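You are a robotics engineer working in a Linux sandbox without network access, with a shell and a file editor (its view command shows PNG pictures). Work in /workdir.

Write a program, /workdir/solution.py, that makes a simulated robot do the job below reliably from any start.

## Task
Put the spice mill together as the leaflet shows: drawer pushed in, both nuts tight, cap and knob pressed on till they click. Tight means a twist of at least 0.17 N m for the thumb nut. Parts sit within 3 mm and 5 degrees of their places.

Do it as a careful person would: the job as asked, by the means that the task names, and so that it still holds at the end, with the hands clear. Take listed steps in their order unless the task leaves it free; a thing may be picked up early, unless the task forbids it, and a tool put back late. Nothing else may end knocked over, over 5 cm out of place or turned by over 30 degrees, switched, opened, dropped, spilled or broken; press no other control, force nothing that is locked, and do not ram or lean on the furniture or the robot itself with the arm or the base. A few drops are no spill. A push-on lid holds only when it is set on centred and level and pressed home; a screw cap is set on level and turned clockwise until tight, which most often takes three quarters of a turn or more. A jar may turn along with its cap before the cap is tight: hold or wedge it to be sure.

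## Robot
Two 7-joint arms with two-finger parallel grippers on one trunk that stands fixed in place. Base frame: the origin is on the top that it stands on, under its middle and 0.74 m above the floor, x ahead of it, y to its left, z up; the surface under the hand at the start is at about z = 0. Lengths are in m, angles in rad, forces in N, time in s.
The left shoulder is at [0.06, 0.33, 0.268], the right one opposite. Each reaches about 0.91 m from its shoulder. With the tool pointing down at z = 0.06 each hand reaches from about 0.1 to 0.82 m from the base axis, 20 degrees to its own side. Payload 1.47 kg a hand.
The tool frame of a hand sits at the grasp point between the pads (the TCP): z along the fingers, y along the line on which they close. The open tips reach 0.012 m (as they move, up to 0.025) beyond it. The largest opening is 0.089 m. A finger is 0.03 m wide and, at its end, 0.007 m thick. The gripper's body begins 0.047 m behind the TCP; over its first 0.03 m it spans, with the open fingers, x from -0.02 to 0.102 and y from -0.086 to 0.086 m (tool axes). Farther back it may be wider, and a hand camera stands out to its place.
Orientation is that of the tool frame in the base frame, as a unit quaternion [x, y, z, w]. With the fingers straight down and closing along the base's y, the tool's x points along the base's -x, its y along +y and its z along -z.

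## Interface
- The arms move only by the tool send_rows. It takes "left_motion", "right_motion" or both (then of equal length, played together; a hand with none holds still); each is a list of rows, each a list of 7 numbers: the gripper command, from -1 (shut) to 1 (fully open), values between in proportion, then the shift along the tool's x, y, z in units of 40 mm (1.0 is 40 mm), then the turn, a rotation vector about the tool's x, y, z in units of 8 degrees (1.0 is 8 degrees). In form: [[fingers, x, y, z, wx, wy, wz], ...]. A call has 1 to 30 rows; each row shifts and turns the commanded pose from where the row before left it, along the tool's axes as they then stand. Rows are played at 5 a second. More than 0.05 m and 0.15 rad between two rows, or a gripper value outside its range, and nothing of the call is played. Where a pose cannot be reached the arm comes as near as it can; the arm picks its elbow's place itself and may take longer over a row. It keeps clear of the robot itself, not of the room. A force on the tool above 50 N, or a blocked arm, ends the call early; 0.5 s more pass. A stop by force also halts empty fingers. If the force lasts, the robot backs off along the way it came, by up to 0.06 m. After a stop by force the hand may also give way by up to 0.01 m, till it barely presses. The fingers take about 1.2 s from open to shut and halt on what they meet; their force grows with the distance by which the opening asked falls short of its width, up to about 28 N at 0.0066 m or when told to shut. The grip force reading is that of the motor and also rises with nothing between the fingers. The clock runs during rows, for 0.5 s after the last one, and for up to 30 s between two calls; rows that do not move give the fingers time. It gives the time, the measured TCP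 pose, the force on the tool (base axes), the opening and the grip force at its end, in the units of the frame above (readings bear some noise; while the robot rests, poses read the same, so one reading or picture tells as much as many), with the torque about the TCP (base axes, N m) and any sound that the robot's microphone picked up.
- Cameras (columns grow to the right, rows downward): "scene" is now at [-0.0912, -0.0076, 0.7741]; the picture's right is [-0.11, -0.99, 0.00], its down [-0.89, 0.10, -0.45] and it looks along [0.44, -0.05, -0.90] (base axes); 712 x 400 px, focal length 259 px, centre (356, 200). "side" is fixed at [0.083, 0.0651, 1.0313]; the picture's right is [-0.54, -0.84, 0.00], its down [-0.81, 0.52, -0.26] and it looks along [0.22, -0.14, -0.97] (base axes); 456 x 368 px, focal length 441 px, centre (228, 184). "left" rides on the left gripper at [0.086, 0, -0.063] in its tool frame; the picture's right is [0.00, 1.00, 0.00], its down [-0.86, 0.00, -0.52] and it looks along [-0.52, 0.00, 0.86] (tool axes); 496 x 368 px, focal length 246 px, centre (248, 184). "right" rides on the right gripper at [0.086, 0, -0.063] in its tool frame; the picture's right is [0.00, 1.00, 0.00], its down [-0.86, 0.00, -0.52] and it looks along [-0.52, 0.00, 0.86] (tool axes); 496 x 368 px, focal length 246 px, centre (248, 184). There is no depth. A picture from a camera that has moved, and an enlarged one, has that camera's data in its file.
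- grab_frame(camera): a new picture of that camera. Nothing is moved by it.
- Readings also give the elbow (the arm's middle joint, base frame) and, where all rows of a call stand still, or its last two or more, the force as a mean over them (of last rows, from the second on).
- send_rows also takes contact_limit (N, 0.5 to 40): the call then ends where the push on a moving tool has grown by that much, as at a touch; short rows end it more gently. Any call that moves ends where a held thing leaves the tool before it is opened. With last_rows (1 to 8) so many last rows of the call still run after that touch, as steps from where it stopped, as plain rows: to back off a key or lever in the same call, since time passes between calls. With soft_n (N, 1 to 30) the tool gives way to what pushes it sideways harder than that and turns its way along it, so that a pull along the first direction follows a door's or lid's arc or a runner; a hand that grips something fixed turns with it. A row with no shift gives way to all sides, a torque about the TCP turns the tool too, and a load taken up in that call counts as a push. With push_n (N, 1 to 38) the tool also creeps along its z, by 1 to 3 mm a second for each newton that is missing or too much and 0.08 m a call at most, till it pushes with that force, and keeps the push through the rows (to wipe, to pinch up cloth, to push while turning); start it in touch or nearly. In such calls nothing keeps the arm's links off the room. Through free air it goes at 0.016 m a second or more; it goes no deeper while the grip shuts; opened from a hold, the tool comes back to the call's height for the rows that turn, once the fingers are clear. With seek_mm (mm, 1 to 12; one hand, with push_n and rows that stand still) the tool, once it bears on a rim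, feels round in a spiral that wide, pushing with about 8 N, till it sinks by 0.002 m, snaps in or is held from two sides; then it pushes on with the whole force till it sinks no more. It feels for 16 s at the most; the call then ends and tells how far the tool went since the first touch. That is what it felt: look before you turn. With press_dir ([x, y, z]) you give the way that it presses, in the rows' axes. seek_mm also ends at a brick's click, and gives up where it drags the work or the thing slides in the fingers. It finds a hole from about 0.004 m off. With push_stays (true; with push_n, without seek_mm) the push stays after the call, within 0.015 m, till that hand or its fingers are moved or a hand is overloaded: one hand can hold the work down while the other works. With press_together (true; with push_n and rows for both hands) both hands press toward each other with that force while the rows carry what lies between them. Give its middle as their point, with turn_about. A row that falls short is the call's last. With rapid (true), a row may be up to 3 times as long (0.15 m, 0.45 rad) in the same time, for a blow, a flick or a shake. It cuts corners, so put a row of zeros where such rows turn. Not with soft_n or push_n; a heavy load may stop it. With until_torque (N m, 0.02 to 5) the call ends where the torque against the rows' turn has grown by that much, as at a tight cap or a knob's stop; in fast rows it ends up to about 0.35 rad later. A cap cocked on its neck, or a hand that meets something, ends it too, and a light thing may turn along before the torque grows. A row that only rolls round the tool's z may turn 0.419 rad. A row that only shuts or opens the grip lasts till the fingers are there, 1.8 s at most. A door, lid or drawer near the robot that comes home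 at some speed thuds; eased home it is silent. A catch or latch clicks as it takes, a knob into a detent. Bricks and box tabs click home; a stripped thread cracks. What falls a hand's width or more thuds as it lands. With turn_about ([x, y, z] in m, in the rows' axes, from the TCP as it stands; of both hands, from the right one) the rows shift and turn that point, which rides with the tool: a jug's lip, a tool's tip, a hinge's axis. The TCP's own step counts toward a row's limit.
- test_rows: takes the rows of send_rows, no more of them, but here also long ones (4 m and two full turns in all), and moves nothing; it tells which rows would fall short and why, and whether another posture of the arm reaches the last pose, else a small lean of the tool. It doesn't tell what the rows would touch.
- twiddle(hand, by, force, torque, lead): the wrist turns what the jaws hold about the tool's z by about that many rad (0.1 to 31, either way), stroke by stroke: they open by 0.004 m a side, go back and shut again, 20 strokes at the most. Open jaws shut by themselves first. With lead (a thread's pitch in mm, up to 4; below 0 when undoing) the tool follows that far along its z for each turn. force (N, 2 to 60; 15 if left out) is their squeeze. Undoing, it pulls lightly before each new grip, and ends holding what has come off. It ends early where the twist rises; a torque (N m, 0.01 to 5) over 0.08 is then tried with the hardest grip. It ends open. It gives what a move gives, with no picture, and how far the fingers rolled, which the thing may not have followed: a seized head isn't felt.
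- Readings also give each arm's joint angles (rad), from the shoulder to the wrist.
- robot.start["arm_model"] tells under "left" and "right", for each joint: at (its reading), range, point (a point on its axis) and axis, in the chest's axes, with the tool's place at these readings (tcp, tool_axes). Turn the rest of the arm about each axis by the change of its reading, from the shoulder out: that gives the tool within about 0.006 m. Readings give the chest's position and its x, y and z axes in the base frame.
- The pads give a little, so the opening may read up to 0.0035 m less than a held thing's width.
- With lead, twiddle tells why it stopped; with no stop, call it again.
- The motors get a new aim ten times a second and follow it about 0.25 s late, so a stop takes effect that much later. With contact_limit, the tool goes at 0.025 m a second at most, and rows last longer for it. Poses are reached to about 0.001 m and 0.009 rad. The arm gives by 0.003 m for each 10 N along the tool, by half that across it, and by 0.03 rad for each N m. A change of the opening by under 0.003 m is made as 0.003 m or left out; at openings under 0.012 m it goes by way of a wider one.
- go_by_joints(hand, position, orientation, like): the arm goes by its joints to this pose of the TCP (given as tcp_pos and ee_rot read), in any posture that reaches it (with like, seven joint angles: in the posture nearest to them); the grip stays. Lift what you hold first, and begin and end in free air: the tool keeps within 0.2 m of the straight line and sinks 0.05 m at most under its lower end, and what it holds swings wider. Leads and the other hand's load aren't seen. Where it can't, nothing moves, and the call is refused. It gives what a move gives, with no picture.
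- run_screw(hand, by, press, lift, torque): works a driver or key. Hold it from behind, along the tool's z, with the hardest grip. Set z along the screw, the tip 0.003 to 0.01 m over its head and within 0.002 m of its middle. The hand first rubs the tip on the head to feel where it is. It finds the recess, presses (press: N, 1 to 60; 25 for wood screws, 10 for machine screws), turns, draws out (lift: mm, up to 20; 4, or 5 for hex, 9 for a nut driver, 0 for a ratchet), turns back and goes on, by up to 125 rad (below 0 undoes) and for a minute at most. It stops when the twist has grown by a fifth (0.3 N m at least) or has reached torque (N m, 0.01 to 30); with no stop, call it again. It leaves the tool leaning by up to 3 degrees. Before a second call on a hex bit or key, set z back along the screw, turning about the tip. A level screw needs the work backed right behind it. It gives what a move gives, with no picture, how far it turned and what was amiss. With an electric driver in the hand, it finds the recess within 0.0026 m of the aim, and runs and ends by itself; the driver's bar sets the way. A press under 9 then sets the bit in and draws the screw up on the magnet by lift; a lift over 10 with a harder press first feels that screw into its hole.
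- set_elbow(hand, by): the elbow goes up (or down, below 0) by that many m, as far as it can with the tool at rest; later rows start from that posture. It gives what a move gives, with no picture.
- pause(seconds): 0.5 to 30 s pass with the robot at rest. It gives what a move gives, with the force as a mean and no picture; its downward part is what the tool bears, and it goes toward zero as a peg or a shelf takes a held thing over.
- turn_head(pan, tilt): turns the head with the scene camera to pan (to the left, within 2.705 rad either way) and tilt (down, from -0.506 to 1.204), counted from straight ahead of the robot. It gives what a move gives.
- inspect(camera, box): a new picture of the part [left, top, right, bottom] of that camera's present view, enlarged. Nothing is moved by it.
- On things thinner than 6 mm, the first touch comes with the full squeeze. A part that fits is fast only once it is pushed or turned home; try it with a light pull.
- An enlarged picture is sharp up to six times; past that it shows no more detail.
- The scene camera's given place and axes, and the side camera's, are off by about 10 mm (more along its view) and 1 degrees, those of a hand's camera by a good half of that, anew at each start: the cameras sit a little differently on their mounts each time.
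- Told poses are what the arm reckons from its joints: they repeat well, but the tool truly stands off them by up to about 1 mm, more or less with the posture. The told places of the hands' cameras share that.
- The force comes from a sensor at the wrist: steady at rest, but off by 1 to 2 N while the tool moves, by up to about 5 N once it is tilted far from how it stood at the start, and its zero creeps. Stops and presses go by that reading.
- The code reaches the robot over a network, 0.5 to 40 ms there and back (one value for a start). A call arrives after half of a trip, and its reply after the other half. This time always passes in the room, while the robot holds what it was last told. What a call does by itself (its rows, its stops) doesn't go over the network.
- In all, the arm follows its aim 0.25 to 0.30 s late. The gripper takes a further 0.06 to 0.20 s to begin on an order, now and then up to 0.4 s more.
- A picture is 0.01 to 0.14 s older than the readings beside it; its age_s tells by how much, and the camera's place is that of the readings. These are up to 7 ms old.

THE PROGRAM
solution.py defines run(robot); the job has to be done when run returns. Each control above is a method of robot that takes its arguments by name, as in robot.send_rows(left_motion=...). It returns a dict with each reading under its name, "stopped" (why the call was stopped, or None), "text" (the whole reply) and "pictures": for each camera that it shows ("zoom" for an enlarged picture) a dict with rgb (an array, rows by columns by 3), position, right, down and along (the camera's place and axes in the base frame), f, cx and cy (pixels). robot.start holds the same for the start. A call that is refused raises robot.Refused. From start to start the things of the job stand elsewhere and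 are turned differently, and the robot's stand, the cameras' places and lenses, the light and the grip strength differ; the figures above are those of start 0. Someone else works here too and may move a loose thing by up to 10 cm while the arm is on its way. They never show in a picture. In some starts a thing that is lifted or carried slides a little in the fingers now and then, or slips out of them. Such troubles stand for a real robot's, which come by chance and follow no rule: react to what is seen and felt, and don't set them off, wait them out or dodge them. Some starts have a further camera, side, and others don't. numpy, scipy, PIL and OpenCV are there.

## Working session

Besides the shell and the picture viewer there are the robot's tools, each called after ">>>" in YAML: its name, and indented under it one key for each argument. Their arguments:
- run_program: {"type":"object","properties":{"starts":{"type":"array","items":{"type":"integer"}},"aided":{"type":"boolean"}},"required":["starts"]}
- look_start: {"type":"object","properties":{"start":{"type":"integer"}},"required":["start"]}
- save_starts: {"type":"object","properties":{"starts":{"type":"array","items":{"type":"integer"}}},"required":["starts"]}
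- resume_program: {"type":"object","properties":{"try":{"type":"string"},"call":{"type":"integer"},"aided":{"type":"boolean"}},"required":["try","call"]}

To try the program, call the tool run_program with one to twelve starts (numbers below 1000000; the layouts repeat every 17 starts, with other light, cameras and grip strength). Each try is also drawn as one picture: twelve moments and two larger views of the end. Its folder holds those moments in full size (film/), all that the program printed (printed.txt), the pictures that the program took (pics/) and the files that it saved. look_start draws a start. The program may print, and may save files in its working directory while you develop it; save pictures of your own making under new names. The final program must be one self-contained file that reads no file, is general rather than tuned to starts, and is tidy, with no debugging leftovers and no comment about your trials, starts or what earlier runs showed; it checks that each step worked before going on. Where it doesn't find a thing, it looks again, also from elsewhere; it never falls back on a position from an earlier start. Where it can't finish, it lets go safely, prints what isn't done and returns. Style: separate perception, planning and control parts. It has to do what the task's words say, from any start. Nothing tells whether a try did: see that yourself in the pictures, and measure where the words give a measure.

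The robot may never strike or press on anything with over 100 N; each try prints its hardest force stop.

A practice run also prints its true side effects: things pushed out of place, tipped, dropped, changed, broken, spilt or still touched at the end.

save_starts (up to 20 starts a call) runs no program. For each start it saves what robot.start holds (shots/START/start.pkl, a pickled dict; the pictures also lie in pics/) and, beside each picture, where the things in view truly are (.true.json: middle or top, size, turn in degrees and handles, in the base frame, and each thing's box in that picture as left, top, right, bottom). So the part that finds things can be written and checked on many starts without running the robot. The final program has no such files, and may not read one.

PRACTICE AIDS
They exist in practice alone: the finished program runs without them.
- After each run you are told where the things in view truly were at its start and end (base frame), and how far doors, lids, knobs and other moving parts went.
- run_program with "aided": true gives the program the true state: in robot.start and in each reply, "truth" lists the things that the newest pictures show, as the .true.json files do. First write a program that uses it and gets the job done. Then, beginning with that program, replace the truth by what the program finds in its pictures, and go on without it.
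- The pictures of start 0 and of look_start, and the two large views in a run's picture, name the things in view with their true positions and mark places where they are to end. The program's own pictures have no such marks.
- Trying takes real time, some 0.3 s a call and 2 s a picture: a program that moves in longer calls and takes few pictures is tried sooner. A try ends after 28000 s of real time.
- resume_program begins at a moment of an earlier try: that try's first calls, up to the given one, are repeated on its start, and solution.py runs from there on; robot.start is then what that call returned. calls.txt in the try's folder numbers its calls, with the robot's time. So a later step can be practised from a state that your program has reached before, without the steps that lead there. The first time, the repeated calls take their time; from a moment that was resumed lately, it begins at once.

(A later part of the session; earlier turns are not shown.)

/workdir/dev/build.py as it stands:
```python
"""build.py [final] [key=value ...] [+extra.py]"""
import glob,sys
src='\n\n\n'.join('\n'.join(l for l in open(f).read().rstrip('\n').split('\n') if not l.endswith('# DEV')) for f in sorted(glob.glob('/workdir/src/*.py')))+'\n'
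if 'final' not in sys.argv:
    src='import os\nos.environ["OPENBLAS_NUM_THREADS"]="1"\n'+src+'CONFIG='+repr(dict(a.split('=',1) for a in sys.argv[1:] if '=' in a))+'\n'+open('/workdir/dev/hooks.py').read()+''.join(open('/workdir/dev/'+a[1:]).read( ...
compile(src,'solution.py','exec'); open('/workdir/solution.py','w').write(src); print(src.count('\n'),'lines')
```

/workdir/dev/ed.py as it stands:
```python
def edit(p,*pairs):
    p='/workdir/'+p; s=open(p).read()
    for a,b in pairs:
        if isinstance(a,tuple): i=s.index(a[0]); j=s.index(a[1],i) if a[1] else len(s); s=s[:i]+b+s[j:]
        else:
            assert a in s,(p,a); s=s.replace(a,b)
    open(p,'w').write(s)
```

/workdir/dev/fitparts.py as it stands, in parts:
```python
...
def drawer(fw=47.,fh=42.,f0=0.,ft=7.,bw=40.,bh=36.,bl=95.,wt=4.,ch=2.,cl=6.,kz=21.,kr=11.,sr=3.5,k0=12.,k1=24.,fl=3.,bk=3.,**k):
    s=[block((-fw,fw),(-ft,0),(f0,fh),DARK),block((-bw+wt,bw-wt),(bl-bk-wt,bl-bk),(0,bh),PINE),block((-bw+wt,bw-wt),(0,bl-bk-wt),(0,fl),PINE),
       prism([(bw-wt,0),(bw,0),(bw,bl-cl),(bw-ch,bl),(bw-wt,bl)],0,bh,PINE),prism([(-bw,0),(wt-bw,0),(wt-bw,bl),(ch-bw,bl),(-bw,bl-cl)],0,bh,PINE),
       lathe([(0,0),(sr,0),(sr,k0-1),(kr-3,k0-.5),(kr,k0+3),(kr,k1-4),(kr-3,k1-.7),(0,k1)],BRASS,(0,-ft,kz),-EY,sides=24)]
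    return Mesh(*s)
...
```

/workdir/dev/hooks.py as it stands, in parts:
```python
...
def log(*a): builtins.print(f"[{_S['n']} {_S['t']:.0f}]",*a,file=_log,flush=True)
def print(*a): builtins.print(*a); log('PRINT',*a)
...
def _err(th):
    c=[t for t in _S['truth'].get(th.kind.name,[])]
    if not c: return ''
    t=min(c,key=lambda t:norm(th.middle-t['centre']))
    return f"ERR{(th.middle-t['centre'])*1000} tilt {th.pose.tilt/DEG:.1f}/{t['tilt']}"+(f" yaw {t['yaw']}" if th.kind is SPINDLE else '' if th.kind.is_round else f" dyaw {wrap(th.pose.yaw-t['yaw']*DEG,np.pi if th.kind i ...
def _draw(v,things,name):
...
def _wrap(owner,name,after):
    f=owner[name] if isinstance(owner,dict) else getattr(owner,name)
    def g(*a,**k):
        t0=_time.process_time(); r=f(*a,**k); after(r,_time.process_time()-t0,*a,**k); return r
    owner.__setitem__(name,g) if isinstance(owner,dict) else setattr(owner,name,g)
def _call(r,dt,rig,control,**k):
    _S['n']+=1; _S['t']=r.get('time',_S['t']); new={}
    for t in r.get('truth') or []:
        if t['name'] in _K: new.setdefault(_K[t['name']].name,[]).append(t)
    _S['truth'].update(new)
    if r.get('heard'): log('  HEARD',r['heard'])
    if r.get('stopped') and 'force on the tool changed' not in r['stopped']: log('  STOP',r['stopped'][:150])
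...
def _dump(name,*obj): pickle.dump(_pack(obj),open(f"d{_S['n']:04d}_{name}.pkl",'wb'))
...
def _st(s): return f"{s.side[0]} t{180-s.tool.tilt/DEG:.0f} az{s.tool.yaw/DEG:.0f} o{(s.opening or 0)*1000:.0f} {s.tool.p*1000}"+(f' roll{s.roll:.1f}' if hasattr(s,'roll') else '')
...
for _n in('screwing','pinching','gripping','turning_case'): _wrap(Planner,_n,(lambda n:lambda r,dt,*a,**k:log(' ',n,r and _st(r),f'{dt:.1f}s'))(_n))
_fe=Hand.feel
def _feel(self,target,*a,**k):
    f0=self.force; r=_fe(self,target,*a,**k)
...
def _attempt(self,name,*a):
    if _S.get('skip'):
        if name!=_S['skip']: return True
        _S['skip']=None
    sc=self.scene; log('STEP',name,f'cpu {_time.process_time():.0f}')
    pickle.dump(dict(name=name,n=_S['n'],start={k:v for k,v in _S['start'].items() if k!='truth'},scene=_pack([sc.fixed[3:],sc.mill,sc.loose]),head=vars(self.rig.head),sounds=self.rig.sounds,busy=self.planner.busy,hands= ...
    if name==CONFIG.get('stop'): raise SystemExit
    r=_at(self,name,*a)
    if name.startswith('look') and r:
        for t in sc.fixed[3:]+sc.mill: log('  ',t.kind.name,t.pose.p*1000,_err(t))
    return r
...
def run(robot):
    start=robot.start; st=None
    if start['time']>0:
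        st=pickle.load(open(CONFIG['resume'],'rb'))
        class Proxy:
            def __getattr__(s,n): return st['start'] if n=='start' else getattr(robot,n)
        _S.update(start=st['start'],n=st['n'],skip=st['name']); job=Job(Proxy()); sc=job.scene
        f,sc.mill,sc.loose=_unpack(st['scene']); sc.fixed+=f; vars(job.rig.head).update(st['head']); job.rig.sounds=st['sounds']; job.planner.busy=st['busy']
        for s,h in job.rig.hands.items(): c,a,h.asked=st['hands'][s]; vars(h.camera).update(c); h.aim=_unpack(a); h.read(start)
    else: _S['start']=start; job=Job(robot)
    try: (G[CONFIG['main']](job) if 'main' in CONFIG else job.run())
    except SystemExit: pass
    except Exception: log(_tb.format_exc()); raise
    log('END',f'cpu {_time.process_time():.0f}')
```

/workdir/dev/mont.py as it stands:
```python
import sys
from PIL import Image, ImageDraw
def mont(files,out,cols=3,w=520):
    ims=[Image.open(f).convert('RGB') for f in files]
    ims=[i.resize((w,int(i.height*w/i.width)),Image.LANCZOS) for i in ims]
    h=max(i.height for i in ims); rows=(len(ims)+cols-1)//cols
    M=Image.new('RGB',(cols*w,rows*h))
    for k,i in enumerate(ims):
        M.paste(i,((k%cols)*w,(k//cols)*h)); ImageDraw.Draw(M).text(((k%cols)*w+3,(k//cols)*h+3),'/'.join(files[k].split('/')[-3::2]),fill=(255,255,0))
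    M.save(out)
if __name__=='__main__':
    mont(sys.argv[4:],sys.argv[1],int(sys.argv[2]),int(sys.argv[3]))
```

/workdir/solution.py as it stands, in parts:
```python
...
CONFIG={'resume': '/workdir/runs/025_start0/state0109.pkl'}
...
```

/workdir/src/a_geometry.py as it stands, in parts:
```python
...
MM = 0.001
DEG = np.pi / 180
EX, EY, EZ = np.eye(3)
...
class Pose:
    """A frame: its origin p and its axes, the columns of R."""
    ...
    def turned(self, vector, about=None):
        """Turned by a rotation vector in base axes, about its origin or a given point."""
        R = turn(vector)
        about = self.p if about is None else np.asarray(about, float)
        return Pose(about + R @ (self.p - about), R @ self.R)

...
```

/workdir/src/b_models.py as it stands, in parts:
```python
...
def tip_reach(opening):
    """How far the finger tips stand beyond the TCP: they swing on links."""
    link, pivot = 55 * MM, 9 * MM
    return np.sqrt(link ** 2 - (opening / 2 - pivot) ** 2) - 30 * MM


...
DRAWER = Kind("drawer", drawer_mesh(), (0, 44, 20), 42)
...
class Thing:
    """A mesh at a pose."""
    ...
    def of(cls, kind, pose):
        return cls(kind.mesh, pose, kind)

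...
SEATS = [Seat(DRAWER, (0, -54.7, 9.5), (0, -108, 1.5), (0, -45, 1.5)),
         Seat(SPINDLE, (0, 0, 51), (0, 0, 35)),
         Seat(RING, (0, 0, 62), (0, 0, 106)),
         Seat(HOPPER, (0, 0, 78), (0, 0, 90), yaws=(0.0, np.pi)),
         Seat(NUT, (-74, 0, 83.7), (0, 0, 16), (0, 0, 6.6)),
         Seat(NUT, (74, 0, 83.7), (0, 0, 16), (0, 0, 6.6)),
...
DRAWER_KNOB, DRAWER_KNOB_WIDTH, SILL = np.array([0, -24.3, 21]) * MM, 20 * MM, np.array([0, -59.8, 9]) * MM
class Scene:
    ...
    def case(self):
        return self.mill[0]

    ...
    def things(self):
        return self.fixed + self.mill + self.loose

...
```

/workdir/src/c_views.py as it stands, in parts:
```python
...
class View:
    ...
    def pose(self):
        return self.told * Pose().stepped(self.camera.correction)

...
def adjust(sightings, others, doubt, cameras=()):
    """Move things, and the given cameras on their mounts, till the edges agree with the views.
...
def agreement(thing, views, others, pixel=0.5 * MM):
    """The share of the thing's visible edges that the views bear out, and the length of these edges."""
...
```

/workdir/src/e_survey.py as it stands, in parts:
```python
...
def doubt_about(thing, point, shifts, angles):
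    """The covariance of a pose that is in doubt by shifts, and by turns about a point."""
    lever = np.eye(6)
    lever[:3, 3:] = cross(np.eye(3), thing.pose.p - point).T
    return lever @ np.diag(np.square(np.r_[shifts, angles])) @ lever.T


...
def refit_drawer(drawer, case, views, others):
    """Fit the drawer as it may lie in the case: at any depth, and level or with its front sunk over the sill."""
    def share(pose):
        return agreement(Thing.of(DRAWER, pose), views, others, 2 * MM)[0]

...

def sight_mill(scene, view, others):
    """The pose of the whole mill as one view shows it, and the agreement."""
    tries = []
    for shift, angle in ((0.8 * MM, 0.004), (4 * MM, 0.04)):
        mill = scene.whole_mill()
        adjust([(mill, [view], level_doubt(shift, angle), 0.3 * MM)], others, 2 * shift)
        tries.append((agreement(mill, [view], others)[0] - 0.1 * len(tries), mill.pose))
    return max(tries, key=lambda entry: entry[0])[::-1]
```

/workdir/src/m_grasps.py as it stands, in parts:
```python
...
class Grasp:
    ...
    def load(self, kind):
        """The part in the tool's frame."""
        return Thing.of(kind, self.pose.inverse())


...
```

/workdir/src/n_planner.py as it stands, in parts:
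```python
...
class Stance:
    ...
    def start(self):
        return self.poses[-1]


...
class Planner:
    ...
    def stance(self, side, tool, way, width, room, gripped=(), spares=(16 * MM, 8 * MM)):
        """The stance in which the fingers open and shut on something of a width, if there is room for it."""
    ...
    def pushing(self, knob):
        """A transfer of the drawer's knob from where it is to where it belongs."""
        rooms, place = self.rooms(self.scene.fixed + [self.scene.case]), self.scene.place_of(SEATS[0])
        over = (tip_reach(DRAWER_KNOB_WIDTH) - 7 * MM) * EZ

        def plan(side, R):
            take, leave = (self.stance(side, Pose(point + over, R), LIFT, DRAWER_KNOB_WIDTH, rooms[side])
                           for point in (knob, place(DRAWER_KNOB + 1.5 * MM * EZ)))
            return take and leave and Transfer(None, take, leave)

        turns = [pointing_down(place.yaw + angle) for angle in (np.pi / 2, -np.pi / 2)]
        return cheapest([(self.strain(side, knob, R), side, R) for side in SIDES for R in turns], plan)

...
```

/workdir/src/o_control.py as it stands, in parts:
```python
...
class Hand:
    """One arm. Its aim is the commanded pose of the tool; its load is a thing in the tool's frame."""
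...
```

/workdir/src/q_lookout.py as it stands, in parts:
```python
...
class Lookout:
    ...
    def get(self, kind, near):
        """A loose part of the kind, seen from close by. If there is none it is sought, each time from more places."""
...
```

```bash
cd /workdir/runs/026_start0; cat log.txt | cut -c1-220 | head -40; python3 ../../dev/mont.py /tmp/m.jpg 3 480 $(ls v*inspect.jpg | head -6)
```

```text
[109 0] STEP push the drawer home cpu 1
[115 205]   mill 0.58 moved [ 3.1 -0.4 -0.9] ERR[ 0.7 -0.6 -0.4] tilt 0.0/0 dyaw 0.1 0.1s
[115 205]   mill 0.68 moved [-0.7  0.8 -0.2] ERR[ 0.   0.2 -0.4] tilt 0.0/0 dyaw -0.1 0.1s
[115 205]   inspect drawer 0.76 case-frame [   2.2 -101.2    1.3] ERR[ 0.8 -0.5 -0.9] tilt 10.8/10 dyaw 0.4
[119 214]     feel (4, 0.0035) touch off [-0.5 -0.5 30.8] dF [-0.9  0.6  1.1]
[119 214] PRINT Trying to push the drawer home: the hand met something on its way.
[128 225]   mill 0.68 moved [ 0.4  0.5 -0.1] ERR[ 1.1 -0.2 -0.4] tilt 0.0/0 dyaw -0.0 0.1s
[128 225]   mill 0.68 moved [-0.4 -0.2 -0.2] ERR[ 0.8 -0.4 -0.4] tilt 0.0/0 dyaw -0.2 0.1s
[128 225]   inspect drawer 0.66 case-frame [   2.4 -103.1    3.4] ERR[ 0.2 -0.5  0.3] tilt 8.9/11 dyaw -0.1
[132 233]     feel (4, 0.0035) touch off [ 0.1  0.3 27.9] dF [-0.5 -0.2  0.4]
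[132 233] PRINT Trying to push the drawer home: the hand met something on its way.
[141 245]   mill 0.86 moved [0.2 0.3 0.1] ERR[ 1.3  0.2 -0.4] tilt 0.0/0 dyaw 0.1 0.1s
[141 245]   mill 0.64 moved [-0.3  0.3  0. ] ERR[ 1.   0.5 -0.4] tilt 0.0/0 dyaw 0.1 0.1s
[141 245]   inspect drawer 0.80 case-frame [   2.3 -101.5    1.5] ERR[ 0.9 -0.1 -0.4] tilt 11.3/11 dyaw -0.1
[143 250]     feel (4, 0.005) free off [ 1.  -0.3 -0.2] dF [-0.1 -0.4  0.3]
[144 251]     feel (4, 0.0035) touch off [ 0.5 -0.1 30.7] dF [-0.5  0.3  0.8]
[144 251] PRINT Trying to push the drawer home: the hand met something on its way.
[152 263]   mill 0.53 moved [ 0.2 -0.2 -0.2] ERR[ 1.5 -0.  -0.4] tilt 0.0/0 dyaw -0.1 0.1s
[152 263]   mill 0.62 moved [-1.6  0.8 -0.1] ERR[-0.2  0.8 -0.4] tilt 0.0/0 dyaw -0.1 0.1s
[152 263]   inspect drawer 0.42 case-frame [   0.7 -107.9    5.8] ERR[-2.9 -0.1  1.2] tilt 6.3/11 dyaw -1.5
[156 274]     feel (4, 0.0035) touch off [-0.1  0.2 23.3] dF [-0.7 -0.6  1. ]
[156 274] PRINT Trying to push the drawer home: the hand met something on its way.
[165 287]   mill 0.81 moved [-0.   0.2  0.1] ERR[ 1.4  0.1 -0.4] tilt 0.0/0 dyaw -0.0 0.1s
[165 287]   mill 0.60 moved [-0.4  0.4  0.1] ERR[ 1.   0.5 -0.4] tilt 0.0/0 dyaw 0.1 0.1s
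[165 287]   inspect drawer 0.82 case-frame [   2.2 -101.5    1.3] ERR[ 1.   0.  -0.5] tilt 11.4/11 dyaw -0.2
[165 287] PRINT Trying to push the drawer home: the way to the drawer was not found.
[171 296]   mill 0.55 moved [ 0.2 -0.2 -0.1] ERR[ 1.7 -0.1 -0.4] tilt 0.0/0 dyaw -0.1 0.1s
[171 296]   mill 0.59 moved [-1.7  0.9 -0.1] ERR[-0.1  0.8 -0.4] tilt 0.0/0 dyaw -0.2 0.1s
[171 296]   inspect drawer 0.43 case-frame [   1.4 -108.3    5.6] ERR[-3.1 -0.2  1. ] tilt 6.1/11 dyaw -1.3
[171 296] PRINT Trying to push the drawer home: the way to the drawer was not found.
[177 306]   mill 0.49 moved [ 0.   0.1 -0.2] ERR[ 1.7 -0.  -0.4] tilt 0.0/0 dyaw -0.3 0.1s
[177 306]   mill 0.63 moved [-1.7  0.8  0.2] ERR[ 0.   0.8 -0.4] tilt 0.0/0 dyaw -0.1 0.1s
[177 306]   inspect drawer 0.48 case-frame [  0.2 -93.2   7.2] ERR[12.   0.2  2.5] tilt 6.4/11 dyaw -2.1
[177 306] PRINT Trying to push the drawer home: the way to the drawer was not found.
[180 312] PRINT Not done: push the drawer home; put the spindle in; put the burr ring in; put the hopper on; start the first nut; tighten the first nut; start the second nut; tighten the second nut; put the setting wheel
[180 312] END cpu 7
```

View /tmp/m.jpg

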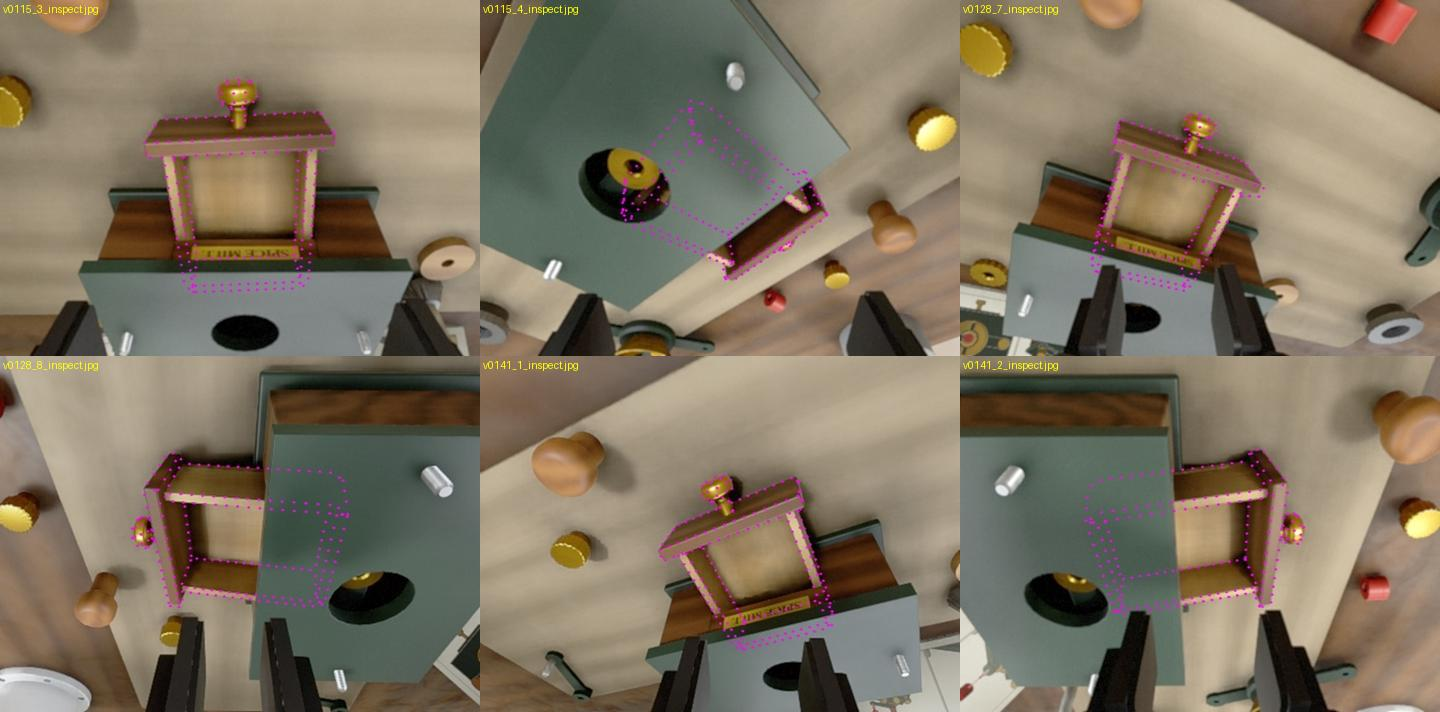

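```bash
cd /workdir; cat > /tmp/e.py <<'EOF'
import sys; sys.path.insert(0,'/workdir/dev')
from ed import edit
edit('src/n_planner.py',
 ("        over = (tip_reach(DRAWER_KNOB_WIDTH) - 7 * MM) * EZ\n","        over = place.R @ [0, -8 * MM, tip_reach(DRAWER_KNOB_WIDTH) - 7 * MM]\n"))
edit('src/e_survey.py',
 (("    def share(pose):","def sight_mill("),
'''    guesses = [Thing.of(DRAWER, case.pose * Pose(SEATS[0].place - out * MM * EY).turned(sunk * DEG * EX, SILL))
               for out in range(0, 60, 3) for sunk in (0, 5, 10) if sunk < out / 3 + 1]
    guesses = sorted(guesses, key=lambda guess: -agreement(guess, views, others, 2 * MM)[0])[:6]
    for guess in guesses:
        adjust([(guess, views, doubt_about(guess, case.pose(SILL), [2 * MM] * 3, [0.04] * 3), 0.15 * MM)], others, 5 * MM)
    drawer.pose = max(guesses, key=lambda guess: agreement(guess, views, others)[0]).pose


'''))
edit('dev/hooks.py',
 ('''    return f"ERR{(th.middle-t['centre'])*1000} tilt {th.pose.tilt/DEG:.1f}/{t['tilt']}"+''','''    return f"E{(th.middle-t['centre'])*1000}"+(f" tilt {th.pose.tilt/DEG:.1f}/{t['tilt']}" if th.pose.tilt>.004 or t['tilt'] else '')+'''),
 ("_S.update(start=st['start'],n=st['n'],skip=st['name'])","_S.update(start=st['start'],n=st['n'],skip=st['name'],t=start['time'])"))
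EOF
python3 /tmp/e.py && python3 dev/build.py resume=/workdir/runs/025_start0/state0109.pkl
cat > dev/L <<'EOF'
#!/bin/bash
# L run [from-pattern] : compact log
f=$(ls -d /workdir/runs/$1*)/log.txt
awk -v p="${2:-.}" '$0~p{s=1} s' $f | grep -v '   find ' | sed -E 's/ +/ /g; s/\[ /[/g; s/ 0\.[0-9]s$//; s/ \]/]/g' | cut -c1-${3:-200}
EOF
chmod +x dev/L
```

```text
2629 lines
```

>>> resume_program:
  try: "025_start0"
  call: 109
  aided: true

```text
start 0: the program ran to its end; ended at 478 s after 168 calls; force stops 0; side effects: none; picture: runs/027_start0/film.png
truly, at the start (base frame, m): spice mill case middle [0.38, -0.03, 0.058], turned -90.0 degrees; mill drawer middle [0.207, -0.291, 0.033], turned 63.0 degrees; cone spindle middle [0.426, 0.122, 0.067], turned 7.0 degrees; burr ring middle [0.381, 0.277, 0.025], turned 158.0 degrees; mill hopper middle [0.225, 0.194, 0.038], turned -156.0 degrees; setting wheel middle [0.468, -0.154, 0.016], turned 110.0 degrees; mill crank middle [0.411, -0.314, 0.025], turned 159.0 degrees; thumb nut middle [0.287, -0.059, 0.023], turned -139.0 degrees; thumb nut middle [0.256, -0.156, 0.023], turned -143.0 degrees; spindle cap middle [0.165, 0.042, 0.01], turned 95.0 degrees; crank knob middle [0.204, -0.101, 0.032], turned -69.0 degrees; spice mill leaflet middle [0.609, -0.01, 0.133], turned -88.0 degrees; spice mill board middle [0.33, -0.03, 0.011], turned -90.0 degrees
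truly, at the end (base frame, m): spice mill case middle [0.379, -0.029, 0.058], turned -89.0 degrees; mill drawer middle [0.357, -0.031, 0.043], turned -89.0 degrees; cone spindle middle [0.38, -0.029, 0.118], turned -29.0 degrees; burr ring middle [0.38, -0.029, 0.087], turned 51.0 degrees; mill hopper middle [0.38, -0.03, 0.116], turned 91.0 degrees; setting wheel middle [0.468, -0.154, 0.016], turned 110.0 degrees; mill crank middle [0.411, -0.314, 0.025], turned 159.0 degrees; thumb nut middle [0.16, -0.031, 0.011], turned -50.0 degrees; thumb nut middle [0.378, 0.045, 0.113], turned 43.0 degrees; spindle cap middle [0.165, 0.042, 0.01], turned 95.0 degrees; crank knob middle [0.204, -0.101, 0.032], turned -68.0 degrees
Trying to start the first nut: there is no free way to the side.
Trying to start the first nut: there is no free way to the side.
Trying to start the first nut: there is no free way to the side.
Trying to start the first nut: there is no free way to the side.
Trying to start the first nut: there is no free way to the side.
Trying to start the first nut: there is no free way to the side.
Trying to start the first nut: there is no free way to the side.
Trying to stand clear: there is no free way to the side.
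Trying to stand clear: there is no free way to the side.
Trying to stand clear: there is no free way to the side.
Not done: start the first nut; tighten the first nut; start the second nut; tighten the second nut; put the setting wheel on; put the crank on; put the cap on; press the cap till it clicks; put the knob on; press the knob till it clicks
```

```bash
cd /workdir; dev/L 027
```

```text
[109 198] STEP push the drawer home cpu 0
[115 205] mill 0.51 moved [0.4 0.8 0.3] E[-1.9 0.6 -0.4] dyaw 1.3
[115 205] mill 0.58 moved [1.8 -0.2 -1.6] E[-0.1 0.4 -0.4] dyaw -0.4
[115 205] inspect drawer 0.68 case-frame [1.6 -99.4 2.5] E[0.1 -0.9 0.4] tilt 10.9/10 dyaw 1.0
[120 217] shut 19.5
[123 224] feel (4, 0.0015) free off [-1.3 0.2 -0.4] dF [-2.9 0.2 0.4]
[132 235] mill 0.55 moved [0.7 0. 0.] E[-1.3 0.6 -0.4] dyaw 1.3
[132 235] mill 0.54 moved [-0.1 -0.3 -0.6] E[-1.4 0.3 -0.4] dyaw 0.7
[132 235] inspect drawer 0.77 case-frame [0.8 -53. 9.9] E[-0.1 -0.5 1.2] tilt 2.2/0 dyaw 0.4
[132 235] STEP put the spindle in cpu 3
[138 244] examine spindle 0.82 at [426. 122.2 66.4] E[0. 0.2 -0.6] yaw 7.0 merit 21 2.4s
[138 244] mounting spindle w10 take(l t0 az-4 o26 [426.1 122.2 94.2]) leave(l t0 az-44 o22 [378.7 -29.4 145.4]) c0.5
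[142 254] confirm spindle 0.76 at [425.7 122.4 66.4] E[-0.3 0.4 -0.6] yaw 7.0 len 261 moved [-0.3 0.1 -0.]
[145 261] shut 10.0 7.0
[151 267] load spindle 0.63 at [378.2 -28.4 191.3] E[-0.8 0.6 -1.7] tilt 0.5/0 yaw -33.0 moved [-0.8 -0.5 1.2] [0.1 0.4 2.7]
[153 268] mill 0.67 moved [1.4 -0.4 -1.3] E[0.2 0.2 -0.4] dyaw -0.1
[164 286] mill 0.72 moved [0. 0.2 0.2] E[0.2 0.4 -0.4] dyaw 0.1
[164 286] mill 0.72 moved [-0.3 -0.6 0.] E[-0.1 -0.2 -0.4] dyaw 0.1
[164 286] inspect spindle 0.66 case-frame [-0.2 0.3 49.7] E[0.5 1.4 -1.7] yaw -32.0
[164 286] STEP put the burr ring in cpu 8
[170 294] examine burr ring 0.78 at [380.9 277.2 24.3] E[-0.1 0.2 -0.7] merit 25
[170 294] mounting burr ring w55 take(l t30 az-14 o71 [382.7 276.7 53.6]) leave(l t30 az-120 o63 [379.2 -31.2 115.8]) c3.0 6.6s
[174 307] confirm burr ring 0.81 at [380.5 277.2 24.3] E[-0.5 0.2 -0.7] len 321 moved [-0.5 0. 0.]
[177 314] shut 55.5
[182 320] load burr ring 0.69 at [379.6 -29.9 232.2] E[-0.4 0.1 -0.8] tilt 0.4/1 moved [0. -0. 0.6] [-0.2 -0.1 -0.]
[184 321] mill 0.74 moved [0.3 -0.2 -0.1] E[0.5 0.2 -0.4] dyaw -0.0
[187 335] feel (3.0,) free off [0.1 -0.4 1.3] dF [0. 0.1 0.3]
[197 350] mill 0.74 moved [-0.6 -0.2 -0.1] E[-0.1 -0. -0.4] dyaw -0.1
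[197 350] mill 0.63 moved [0.2 0.2 0.2] E[0.1 0.1 -0.4] dyaw 0.1
[197 350] inspect burr ring 0.70 case-frame [0.2 0.9 62.3] E[-0.1 -0.2 -0.2] tilt 0.5/0
[197 350] inspect spindle 0.70 case-frame [-0.2 0.3 49.8] E[0.5 1. -1.6] tilt 0.4/0 yaw -32.0
[197 350] STEP put the hopper on cpu 17
[204 358] examine hopper 0.69 at [224.5 194.1 37.7] E[-0.5 0.1 -0.3] dyaw -0.2 merit 53
[204 358] mounting hopper w23 take(r t0 az99 o31 [224.5 194.1 74.5]) leave(r t0 az-15 o31 [379.8 -30. 152.7]) c1.9 7.0s
[209 373] confirm hopper 0.76 at [225.4 193.6 37.7] E[0.4 -0.4 -0.3] dyaw -0.2 len 1148 moved [0.9 -0.5 0.]
[212 380] shut 21.3
[218 387] load hopper 0.74 at [379.3 -29.7 245.5] E[-0.7 0.3 -0.5] tilt 0.6/0 dyaw 0.0 moved [-0.8 0. 0.4] [0.2 -0.6 -0.1]
[220 388] mill 0.76 moved [-0.3 0.1 0.2] E[-0.4 0.1 -0.4] dyaw 0.1
[221 391] feel (4, 0.005) free off [-0.7 -0.6 -0.9] dF [-0.1 -0.1 0.1]
[223 399] feel (3.0,) free off [0.3 -0.4 -1.2] dF [-0.2 -0.1 0.]
[225 403] feel (3.0,) touch off [0.4 0.3 1.6] dF [0.1 -0.1 0.7]
[234 416] mill 0.70 moved [0. -0.1 -0.] E[-0.4 0. -0.4] dyaw 0.1
[234 416] mill 0.75 moved [1. 0. -0.] E[0.6 0.1 -0.4] dyaw 0.0
[234 416] inspect hopper 0.69 case-frame [-0.1 1.1 78.2] E[-0.4 0.3 0.] tilt 0.3/0 dyaw -0.0
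[234 416] inspect spindle 0.69 case-frame [-0.1 0.3 49.8] E[-0.8 0.2 -1.6] tilt 0.3/0 yaw -32.0
[234 416] STEP start the first nut cpu 26
[242 429] examine thumb nut 0.80 at [256.2 -156.3 23.4] E[0.2 -0.3 0.4] tilt 0.3/0 merit 29
[242 429] mounting thumb nut w23 take(l t0 az-95 o39 [256.2 -156.4 42.9]) leave(l t0 az-135 o35 [379.5 44. 126.3] roll4.3) c0.9 1.2s
[246 434] confirm thumb nut 0.80 at [256.4 -155.9 23.4] E[0.4 0.1 0.4] tilt 0.3/0 len 137 moved [0.2 0.3 -0.]
[249 441] shut 23.5
[256 450] load thumb nut 0.70 at [379.7 44.2 162.6] E[-0.3 0.2 0.6] moved [-0. -0.1 0.3] [0.2 0.2 -0.]
[258 451] mill 0.64 moved [0.5 -0.1 -0.] E[0.1 -0.1 -0.4] dyaw 0.0
[260 455] feel (3.0,) touch off [0. 0.2 1.3] dF [-0.7 0.1 0.4]
[263 463] feel (2.5, 0.001) touch off [0. 0. -3.] dF [2.1 0.1 -0.1]
[268 469] PRINT Trying to start the first nut: there is no free way to the side.
[269 470] PRINT Trying to start the first nut: there is no free way to the side.
[270 471] PRINT Trying to start the first nut: there is no free way to the side.
[271 472] PRINT Trying to start the first nut: there is no free way to the side.
[272 473] PRINT Trying to start the first nut: there is no free way to the side.
[273 474] PRINT Trying to start the first nut: there is no free way to the side.
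[274 475] PRINT Trying to start the first nut: there is no free way to the side.
[275 476] PRINT Trying to stand clear: there is no free way to the side.
[276 477] PRINT Trying to stand clear: there is no free way to the side.
[277 478] PRINT Trying to stand clear: there is no free way to the side.
[277 478] PRINT Not done: start the first nut; tighten the first nut; start the second nut; tighten the second nut; put the setting wheel on; put the crank on; put the cap on; press the cap till it cl
[277 478] END cpu 29
```

```bash
cd /workdir; cat > /tmp/e.py <<'EOF'
import sys; sys.path.insert(0,'/workdir/dev')
from ed import edit
edit('src/e_survey.py',("- 0.1 * len(tries), mill.pose","- 0.04 * len(tries), mill.pose"))
edit('dev/hooks.py',
 ("_fe=Hand.feel\n","""def _rt(r,dt,self,side,joints,boxes,stance):
    if r is None: log('  NOROUTE',side,np.round(joints,2).tolist(),'->',np.round(stance.joints,2).tolist(),_st(stance)); _dump('route',side,joints,stance.joints,stance.start,self.scene.things[3:],boxes.ranges)
_wrap(Planner,'route',_rt)
_fe=Hand.feel
"""))
EOF
python3 /tmp/e.py; ls runs/027_start0/*.pkl; sed -n 228,280p runs/027_start0/calls.txt | tr '\n' ';'; python3 - <<'EOF'
import pickle,numpy as np
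s=pickle.load(open('/workdir/runs/027_start0/state0234.pkl','rb'))
print(np.round(s['start']['arm_model']['left']['range'],2).tolist())
EOF
```

```text
runs/027_start0/d0138_part.pkl
runs/027_start0/d0151_load.pkl
runs/027_start0/d0170_part.pkl
runs/027_start0/d0182_load.pkl
runs/027_start0/d0204_part.pkl
runs/027_start0/d0218_load.pkl
runs/027_start0/d0242_part.pkl
runs/027_start0/d0256_load.pkl
runs/027_start0/state0109.pkl
runs/027_start0/state0132.pkl
runs/027_start0/state0164.pkl
runs/027_start0/state0197.pkl
runs/027_start0/state0234.pkl
228 407.7 s send_rows;229 409.8 s go_by_joints;230 410.9 s pause;231 410.9 s inspect;232 414.7 s go_by_joints;233 415.7 s pause;234 415.8 s inspect;235 419.9 s go_by_joints;236 420.9 s pause;237 420.9 s inspect;238 423.3 s go_by_joints;239 426.5 s go_by_joints;240 427.7 s send_rows;241 428.7 s pause;242 428.8 s inspect;243 432.1 s send_rows;244 433.2 s go_by_joints;245 434.2 s pause;246 434.2 s inspect;247 436.5 s send_rows;248 439.5 s send_rows;249 441.3 s send_rows;250 442.6 s send_rows;251 443.8 s send_rows;252 444.9 s send_rows;253 447.0 s go_by_joints;254 448.8 s send_rows;255 449.8 s pause;256 449.8 s inspect;257 450.9 s pause;258 450.9 s inspect;259 453.3 s send_rows;260 455.2 s send_rows;261 461.0 s send_rows;262 461.8 s send_rows;263 463.0 s send_rows;264 463.8 s send_rows;265 465.4 s send_rows;266 466.2 s send_rows;267 467.6 s send_rows;268 468.9 s send_rows;269 470.0 s send_rows;270 471.1 s send_rows;271 472.2 s send_rows;272 473.2 s send_rows;273 474.1 s send_rows;274 475.1 s send_rows;275 475.9 s send_rows;276 476.7 s send_rows;277 477.5 s send_rows;[[-3.05, 3.05], [-2.02, 2.06], [-3.05, 3.05], [-0.05, 3.16], [-3.05, 3.05], [-1.66, 3.11], [-3.05, 3.05]]
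```

View /workdir/runs/027_start0/film.png

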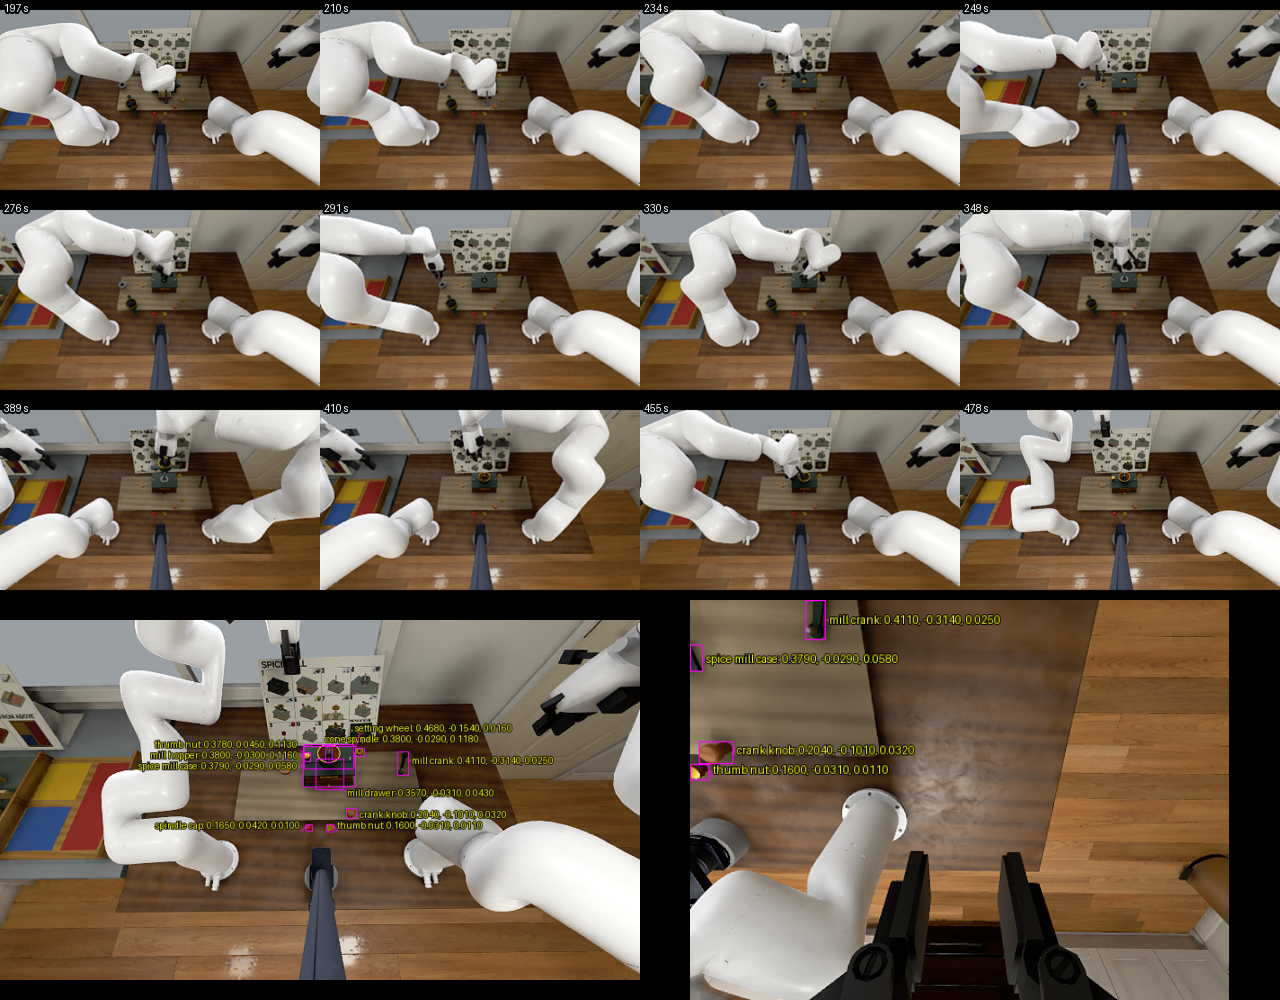

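```bash
cd /workdir; cat > /tmp/e.py <<'EOF'
import sys; sys.path.insert(0,'/workdir/dev')
from ed import edit
edit('dev/hooks.py',
 ("    if r.get('heard'):","""    if _S.get('verbose') and control=='send_rows':
        h=rig.hands['left' if 'left_motion' in k else 'right']; log('      rows',len(k[h.side+'_motion']),h.pose.p*1000,'F',h.force,'M',np.round(h.torque,2).tolist(),f'q7 {h.joints[6]:.2f}')
    if r.get('heard'):"""),
 ("    if name==CONFIG.get('stop')","    _S['verbose']='verbose' in CONFIG and any(v in name for v in CONFIG['verbose'].split(','))\n    if name==CONFIG.get('stop')"))
EOF
python3 /tmp/e.py; python3 dev/build.py resume=/workdir/runs/027_start0/state0234.pkl verbose=first "stop=start the second nut"
```

```text
2635 lines
```

>>> resume_program:
  try: "027_start0"
  call: 234
  aided: true

```text
start 0: the program ran to its end; ended at 479 s after 43 calls; force stops 0; side effects: none; picture: runs/028_start0/film.png
truly, at the start (base frame, m): spice mill case middle [0.38, -0.03, 0.058], turned -90.0 degrees; mill drawer middle [0.207, -0.291, 0.033], turned 63.0 degrees; cone spindle middle [0.426, 0.122, 0.067], turned 7.0 degrees; burr ring middle [0.381, 0.277, 0.025], turned 158.0 degrees; mill hopper middle [0.225, 0.194, 0.038], turned -156.0 degrees; setting wheel middle [0.468, -0.154, 0.016], turned 110.0 degrees; mill crank middle [0.411, -0.314, 0.025], turned 159.0 degrees; thumb nut middle [0.287, -0.059, 0.023], turned -139.0 degrees; thumb nut middle [0.256, -0.156, 0.023], turned -143.0 degrees; spindle cap middle [0.165, 0.042, 0.01], turned 95.0 degrees; crank knob middle [0.204, -0.101, 0.032], turned -69.0 degrees; spice mill leaflet middle [0.609, -0.01, 0.133], turned -88.0 degrees; spice mill board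 middle [0.33, -0.03, 0.011], turned -90.0 degrees
truly, at the end (base frame, m): spice mill case middle [0.377, -0.032, 0.058], turned -88.0 degrees; mill drawer middle [0.355, -0.033, 0.043], turned -88.0 degrees; cone spindle middle [0.378, -0.032, 0.118], turned -30.0 degrees; burr ring middle [0.378, -0.032, 0.087], turned 53.0 degrees; mill hopper middle [0.378, -0.032, 0.116], turned 92.0 degrees; setting wheel middle [0.468, -0.154, 0.016], turned 110.0 degrees; mill crank middle [0.411, -0.314, 0.025], turned 159.0 degrees; thumb nut middle [0.16, -0.031, 0.011], turned -50.0 degrees; thumb nut middle [0.375, 0.042, 0.113], turned 31.0 degrees; spindle cap middle [0.165, 0.042, 0.01], turned 95.0 degrees; crank knob middle [0.204, -0.101, 0.032], turned -69.0 degrees
Trying to start the first nut: there is no free way to the side.
Trying to start the first nut: there is no free way to the side.
Trying to start the first nut: there is no free way to the side.
Trying to start the first nut: there is no free way to the side.
Trying to start the first nut: there is no free way to the side.
Trying to start the first nut: there is no free way to the side.
Trying to start the first nut: there is no free way to the side.
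Trying to stand clear: there is no free way to the side.
Trying to stand clear: there is no free way to the side.
Trying to stand clear: there is no free way to the side.
Not done: start the first nut; tighten the first nut; start the second nut; tighten the second nut; put the setting wheel on; put the crank on; put the cap on; press the cap till it clicks; put the knob on; press the knob till it clicks
```

```bash
cd /workdir; dev/L 028 load | head -60
```

```text
[256 451] load thumb nut 0.67 at [380.5 44.2 162.6] E[0.5 0.2 -0.4] tilt 0.8/0 moved [-0.9 -0.6 0.3] [0.4 0.7 -1.2]
[258 452] mill 0.63 moved [0.9 0.2 0.] E[0.5 0.2 -0.4] dyaw 0.1
[259 454] rows 8 [379.4 43.7 142.5] F [-0.1 -0.2 -0.4] M [0.03, 0.01, 0.0] q7 -1.63
[260 456] rows 6 [378.7 43.4 133.1] F [0. -0.1 0.3] M [0.0, 0.02, 0.0] q7 -1.63
[260 456] feel (3.0,) touch off [-0.5 -0.3 1.3] dF [0.1 0.1 0.7]
[261 463] rows 30 [375.4 42.5 132.7] F [-8.4 2.7 5.7] M [0.04, 0.09, -0.02] q7 -3.06
[262 463] rows 1 [375.4 42.5 132.7] F [-6.1 1.2 3.8] M [0.05, 0.06, -0.01] q7 -3.06
[263 465] rows 4 [375.3 42.4 132.7] F [2.9 5.5 4.4] M [0.09, -0.03, 0.02] q7 -3.06
[263 465] feel (2.5, 0.001) touch off [-0.1 -0.1 -3.] dF [9. 4.3 0.6]
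[264 465] rows 1 [375.3 42.4 132.7] F [2.4 5.4 4.3] M [0.1, -0.1, 0.03] q7 -3.06
[265 467] rows 1 [375. 42.6 132.6] F [-0.1 -0.2 0.2] M [0.03, -0.01, -0.01] q7 -3.06
[266 468] rows 1 [375.5 42.6 141.9] F [0.2 0. -0.1] M [-0.01, 0.03, -0.01] q7 -3.05
[267 469] rows 4 [375. 43. 182.8] F [0.4 -0.1 0.2] M [0.01, 0.08, -0.01] q7 -3.05
[267 469] NOROUTE left [2.65, -1.67, -1.08, 2.15, -1.38, 2.03, -3.05] -> [0.75, 0.11, 0.0, 1.91, -0.01, 1.33, -0.03] l t12 az-45 o0 [390.7 25.7 216.7]
[267 469] NOROUTE left [2.65, -1.67, -1.08, 2.15, -1.38, 2.03, -3.05] -> [-0.68, -0.68, 0.0, 2.19, -0.0, 1.63, -0.68] l t0 az0 o0 [270. 500. 380.]
[268 470] rows 2 [374.7 43.2 232.6] F [0. 0. 0.] M [0.0, 0.0, -0.01] q7 -3.04
[268 470] PRINT Trying to start the first nut: there is no free way to the side.
[268 470] NOROUTE left [2.7, -1.59, -0.99, 2.06, -1.29, 2.08, -3.04] -> [1.28, 0.07, -0.0, 2.27, 0.03, 1.01, 0.09] l t12 az-67 o0 [168.3 -50.4 115.8]
[268 470] NOROUTE left [2.7, -1.59, -0.99, 2.06, -1.29, 2.08, -3.04] -> [-0.68, -0.68, 0.0, 2.19, -0.0, 1.63, -0.68] l t0 az0 o0 [270. 500. 380.]
[269 471] rows 2 [375.2 43.3 282.3] F [0.3 0. 0.3] M [0.0, 0.05, 0.0] q7 -3.04
[269 471] PRINT Trying to start the first nut: there is no free way to the side.
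[269 471] NOROUTE left [2.75, -1.5, -0.92, 1.95, -1.22, 2.13, -3.04] -> [1.34, 0.07, 0.0, 2.28, -0.06, 1.0, -0.2] l t12 az-90 o0 [159.7 -52.1 115.8]
[269 471] NOROUTE left [2.75, -1.5, -0.92, 1.95, -1.22, 2.13, -3.04] -> [-0.68, -0.68, 0.0, 2.19, -0.0, 1.63, -0.68] l t0 az0 o0 [270. 500. 380.]
[270 472] rows 2 [375.1 43.7 332.] F [0. -0.1 0.2] M [0.01, 0.02, -0.02] q7 -3.06
[270 472] PRINT Trying to start the first nut: there is no free way to the side.
[270 472] NOROUTE left [2.8, -1.39, -0.86, 1.82, -1.16, 2.18, -3.06] -> [1.23, 0.05, -0.0, 2.3, 0.11, 0.98, 0.37] l t12 az-45 o0 [175.5 -45.5 115.8]
[270 472] NOROUTE left [2.8, -1.39, -0.86, 1.82, -1.16, 2.18, -3.06] -> [-0.68, -0.68, 0.0, 2.19, -0.0, 1.63, -0.68] l t0 az0 o0 [270. 500. 380.]
[271 474] rows 2 [375.6 44.4 382.4] F [0.1 -0.2 0.4] M [0.03, 0.01, -0.02] q7 -3.06
[271 474] PRINT Trying to start the first nut: there is no free way to the side.
[271 474] NOROUTE left [2.9, -1.33, -0.77, 1.66, -1.17, 2.3, -3.06] -> [1.39, 0.04, 0.0, 2.32, -0.14, 0.97, -0.48] l t12 az-113 o0 [151.1 -50.4 115.8]
[271 474] NOROUTE left [2.9, -1.33, -0.77, 1.66, -1.17, 2.3, -3.06] -> [-0.68, -0.68, 0.0, 2.19, -0.0, 1.63, -0.68] l t0 az0 o0 [270. 500. 380.]
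[272 475] rows 2 [375.9 44.6 431.8] F [0.4 -0.2 -0.1] M [0.03, 0.06, 0.0] q7 -3.06
[272 475] PRINT Trying to start the first nut: there is no free way to the side.
[272 475] NOROUTE left [3.06, -1.27, -0.66, 1.45, -1.25, 2.47, -3.06] -> [1.18, 0.0, -0.0, 2.36, 0.19, 0.93, 0.67] l t12 az-23 o0 [180.4 -38.3 115.8]
[272 475] NOROUTE left [3.06, -1.27, -0.66, 1.45, -1.25, 2.47, -3.06] -> [-0.68, -0.68, 0.0, 2.19, -0.0, 1.63, -0.68] l t0 az0 o0 [270. 500. 380.]
[273 476] rows 2 [374. 45.3 439.5] F [0.4 -0.2 0.3] M [0.01, 0.06, 0.0] q7 -3.06
[273 476] PRINT Trying to start the first nut: there is no free way to the side.
[273 476] NOROUTE left [3.06, -1.25, -0.66, 1.42, -1.24, 2.48, -3.06] -> [1.43, -0.02, 0.0, 2.39, -0.21, 0.9, -0.78] l t12 az-135 o0 [143.9 -45.5 115.8]
[273 476] NOROUTE left [3.06, -1.25, -0.66, 1.42, -1.24, 2.48, -3.06] -> [-0.68, -0.68, 0.0, 2.19, -0.0, 1.63, -0.68] l t0 az0 o0 [270. 500. 380.]
[274 476] rows 3 [372.2 46.4 446.6] F [0.1 -0.1 0.] M [0.02, 0.02, -0.01] q7 -3.06
[274 476] PRINT Trying to start the first nut: there is no free way to the side.
[274 476] NOROUTE left [3.06, -1.23, -0.65, 1.41, -1.23, 2.48, -3.06] -> [-0.68, -0.68, 0.0, 2.19, -0.0, 1.63, -0.68] l t0 az0 o0 [270. 500. 380.]
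[275 477] rows 3 [370.1 47.5 453.7] F [0.3 0. 0.] M [0.0, 0.05, -0.01] q7 -3.05
[275 477] PRINT Trying to stand clear: there is no free way to the side.
[275 477] NOROUTE left [3.06, -1.21, -0.65, 1.38, -1.22, 2.48, -3.05] -> [-0.68, -0.68, 0.0, 2.19, -0.0, 1.63, -0.68] l t0 az0 o0 [270. 500. 380.]
[276 478] rows 3 [368.2 48.2 461.4] F [0.2 -0.2 0.1] M [0.02, 0.04, 0.0] q7 -3.06
[276 478] PRINT Trying to stand clear: there is no free way to the side.
[276 478] NOROUTE left [3.07, -1.18, -0.65, 1.36, -1.22, 2.48, -3.06] -> [-0.68, -0.68, 0.0, 2.19, -0.0, 1.63, -0.68] l t0 az0 o0 [270. 500. 380.]
[277 479] rows 3 [366.1 49.6 468.6] F [0.1 0. 0.1] M [-0.01, 0.02, -0.02] q7 -3.06
[277 479] PRINT Trying to stand clear: there is no free way to the side.
[277 479] PRINT Not done: start the first nut; tighten the first nut; start the second nut; tighten the second nut; put the setting wheel on; put the crank on; put the cap on; press the cap till it cl
[277 479] END cpu 5
```

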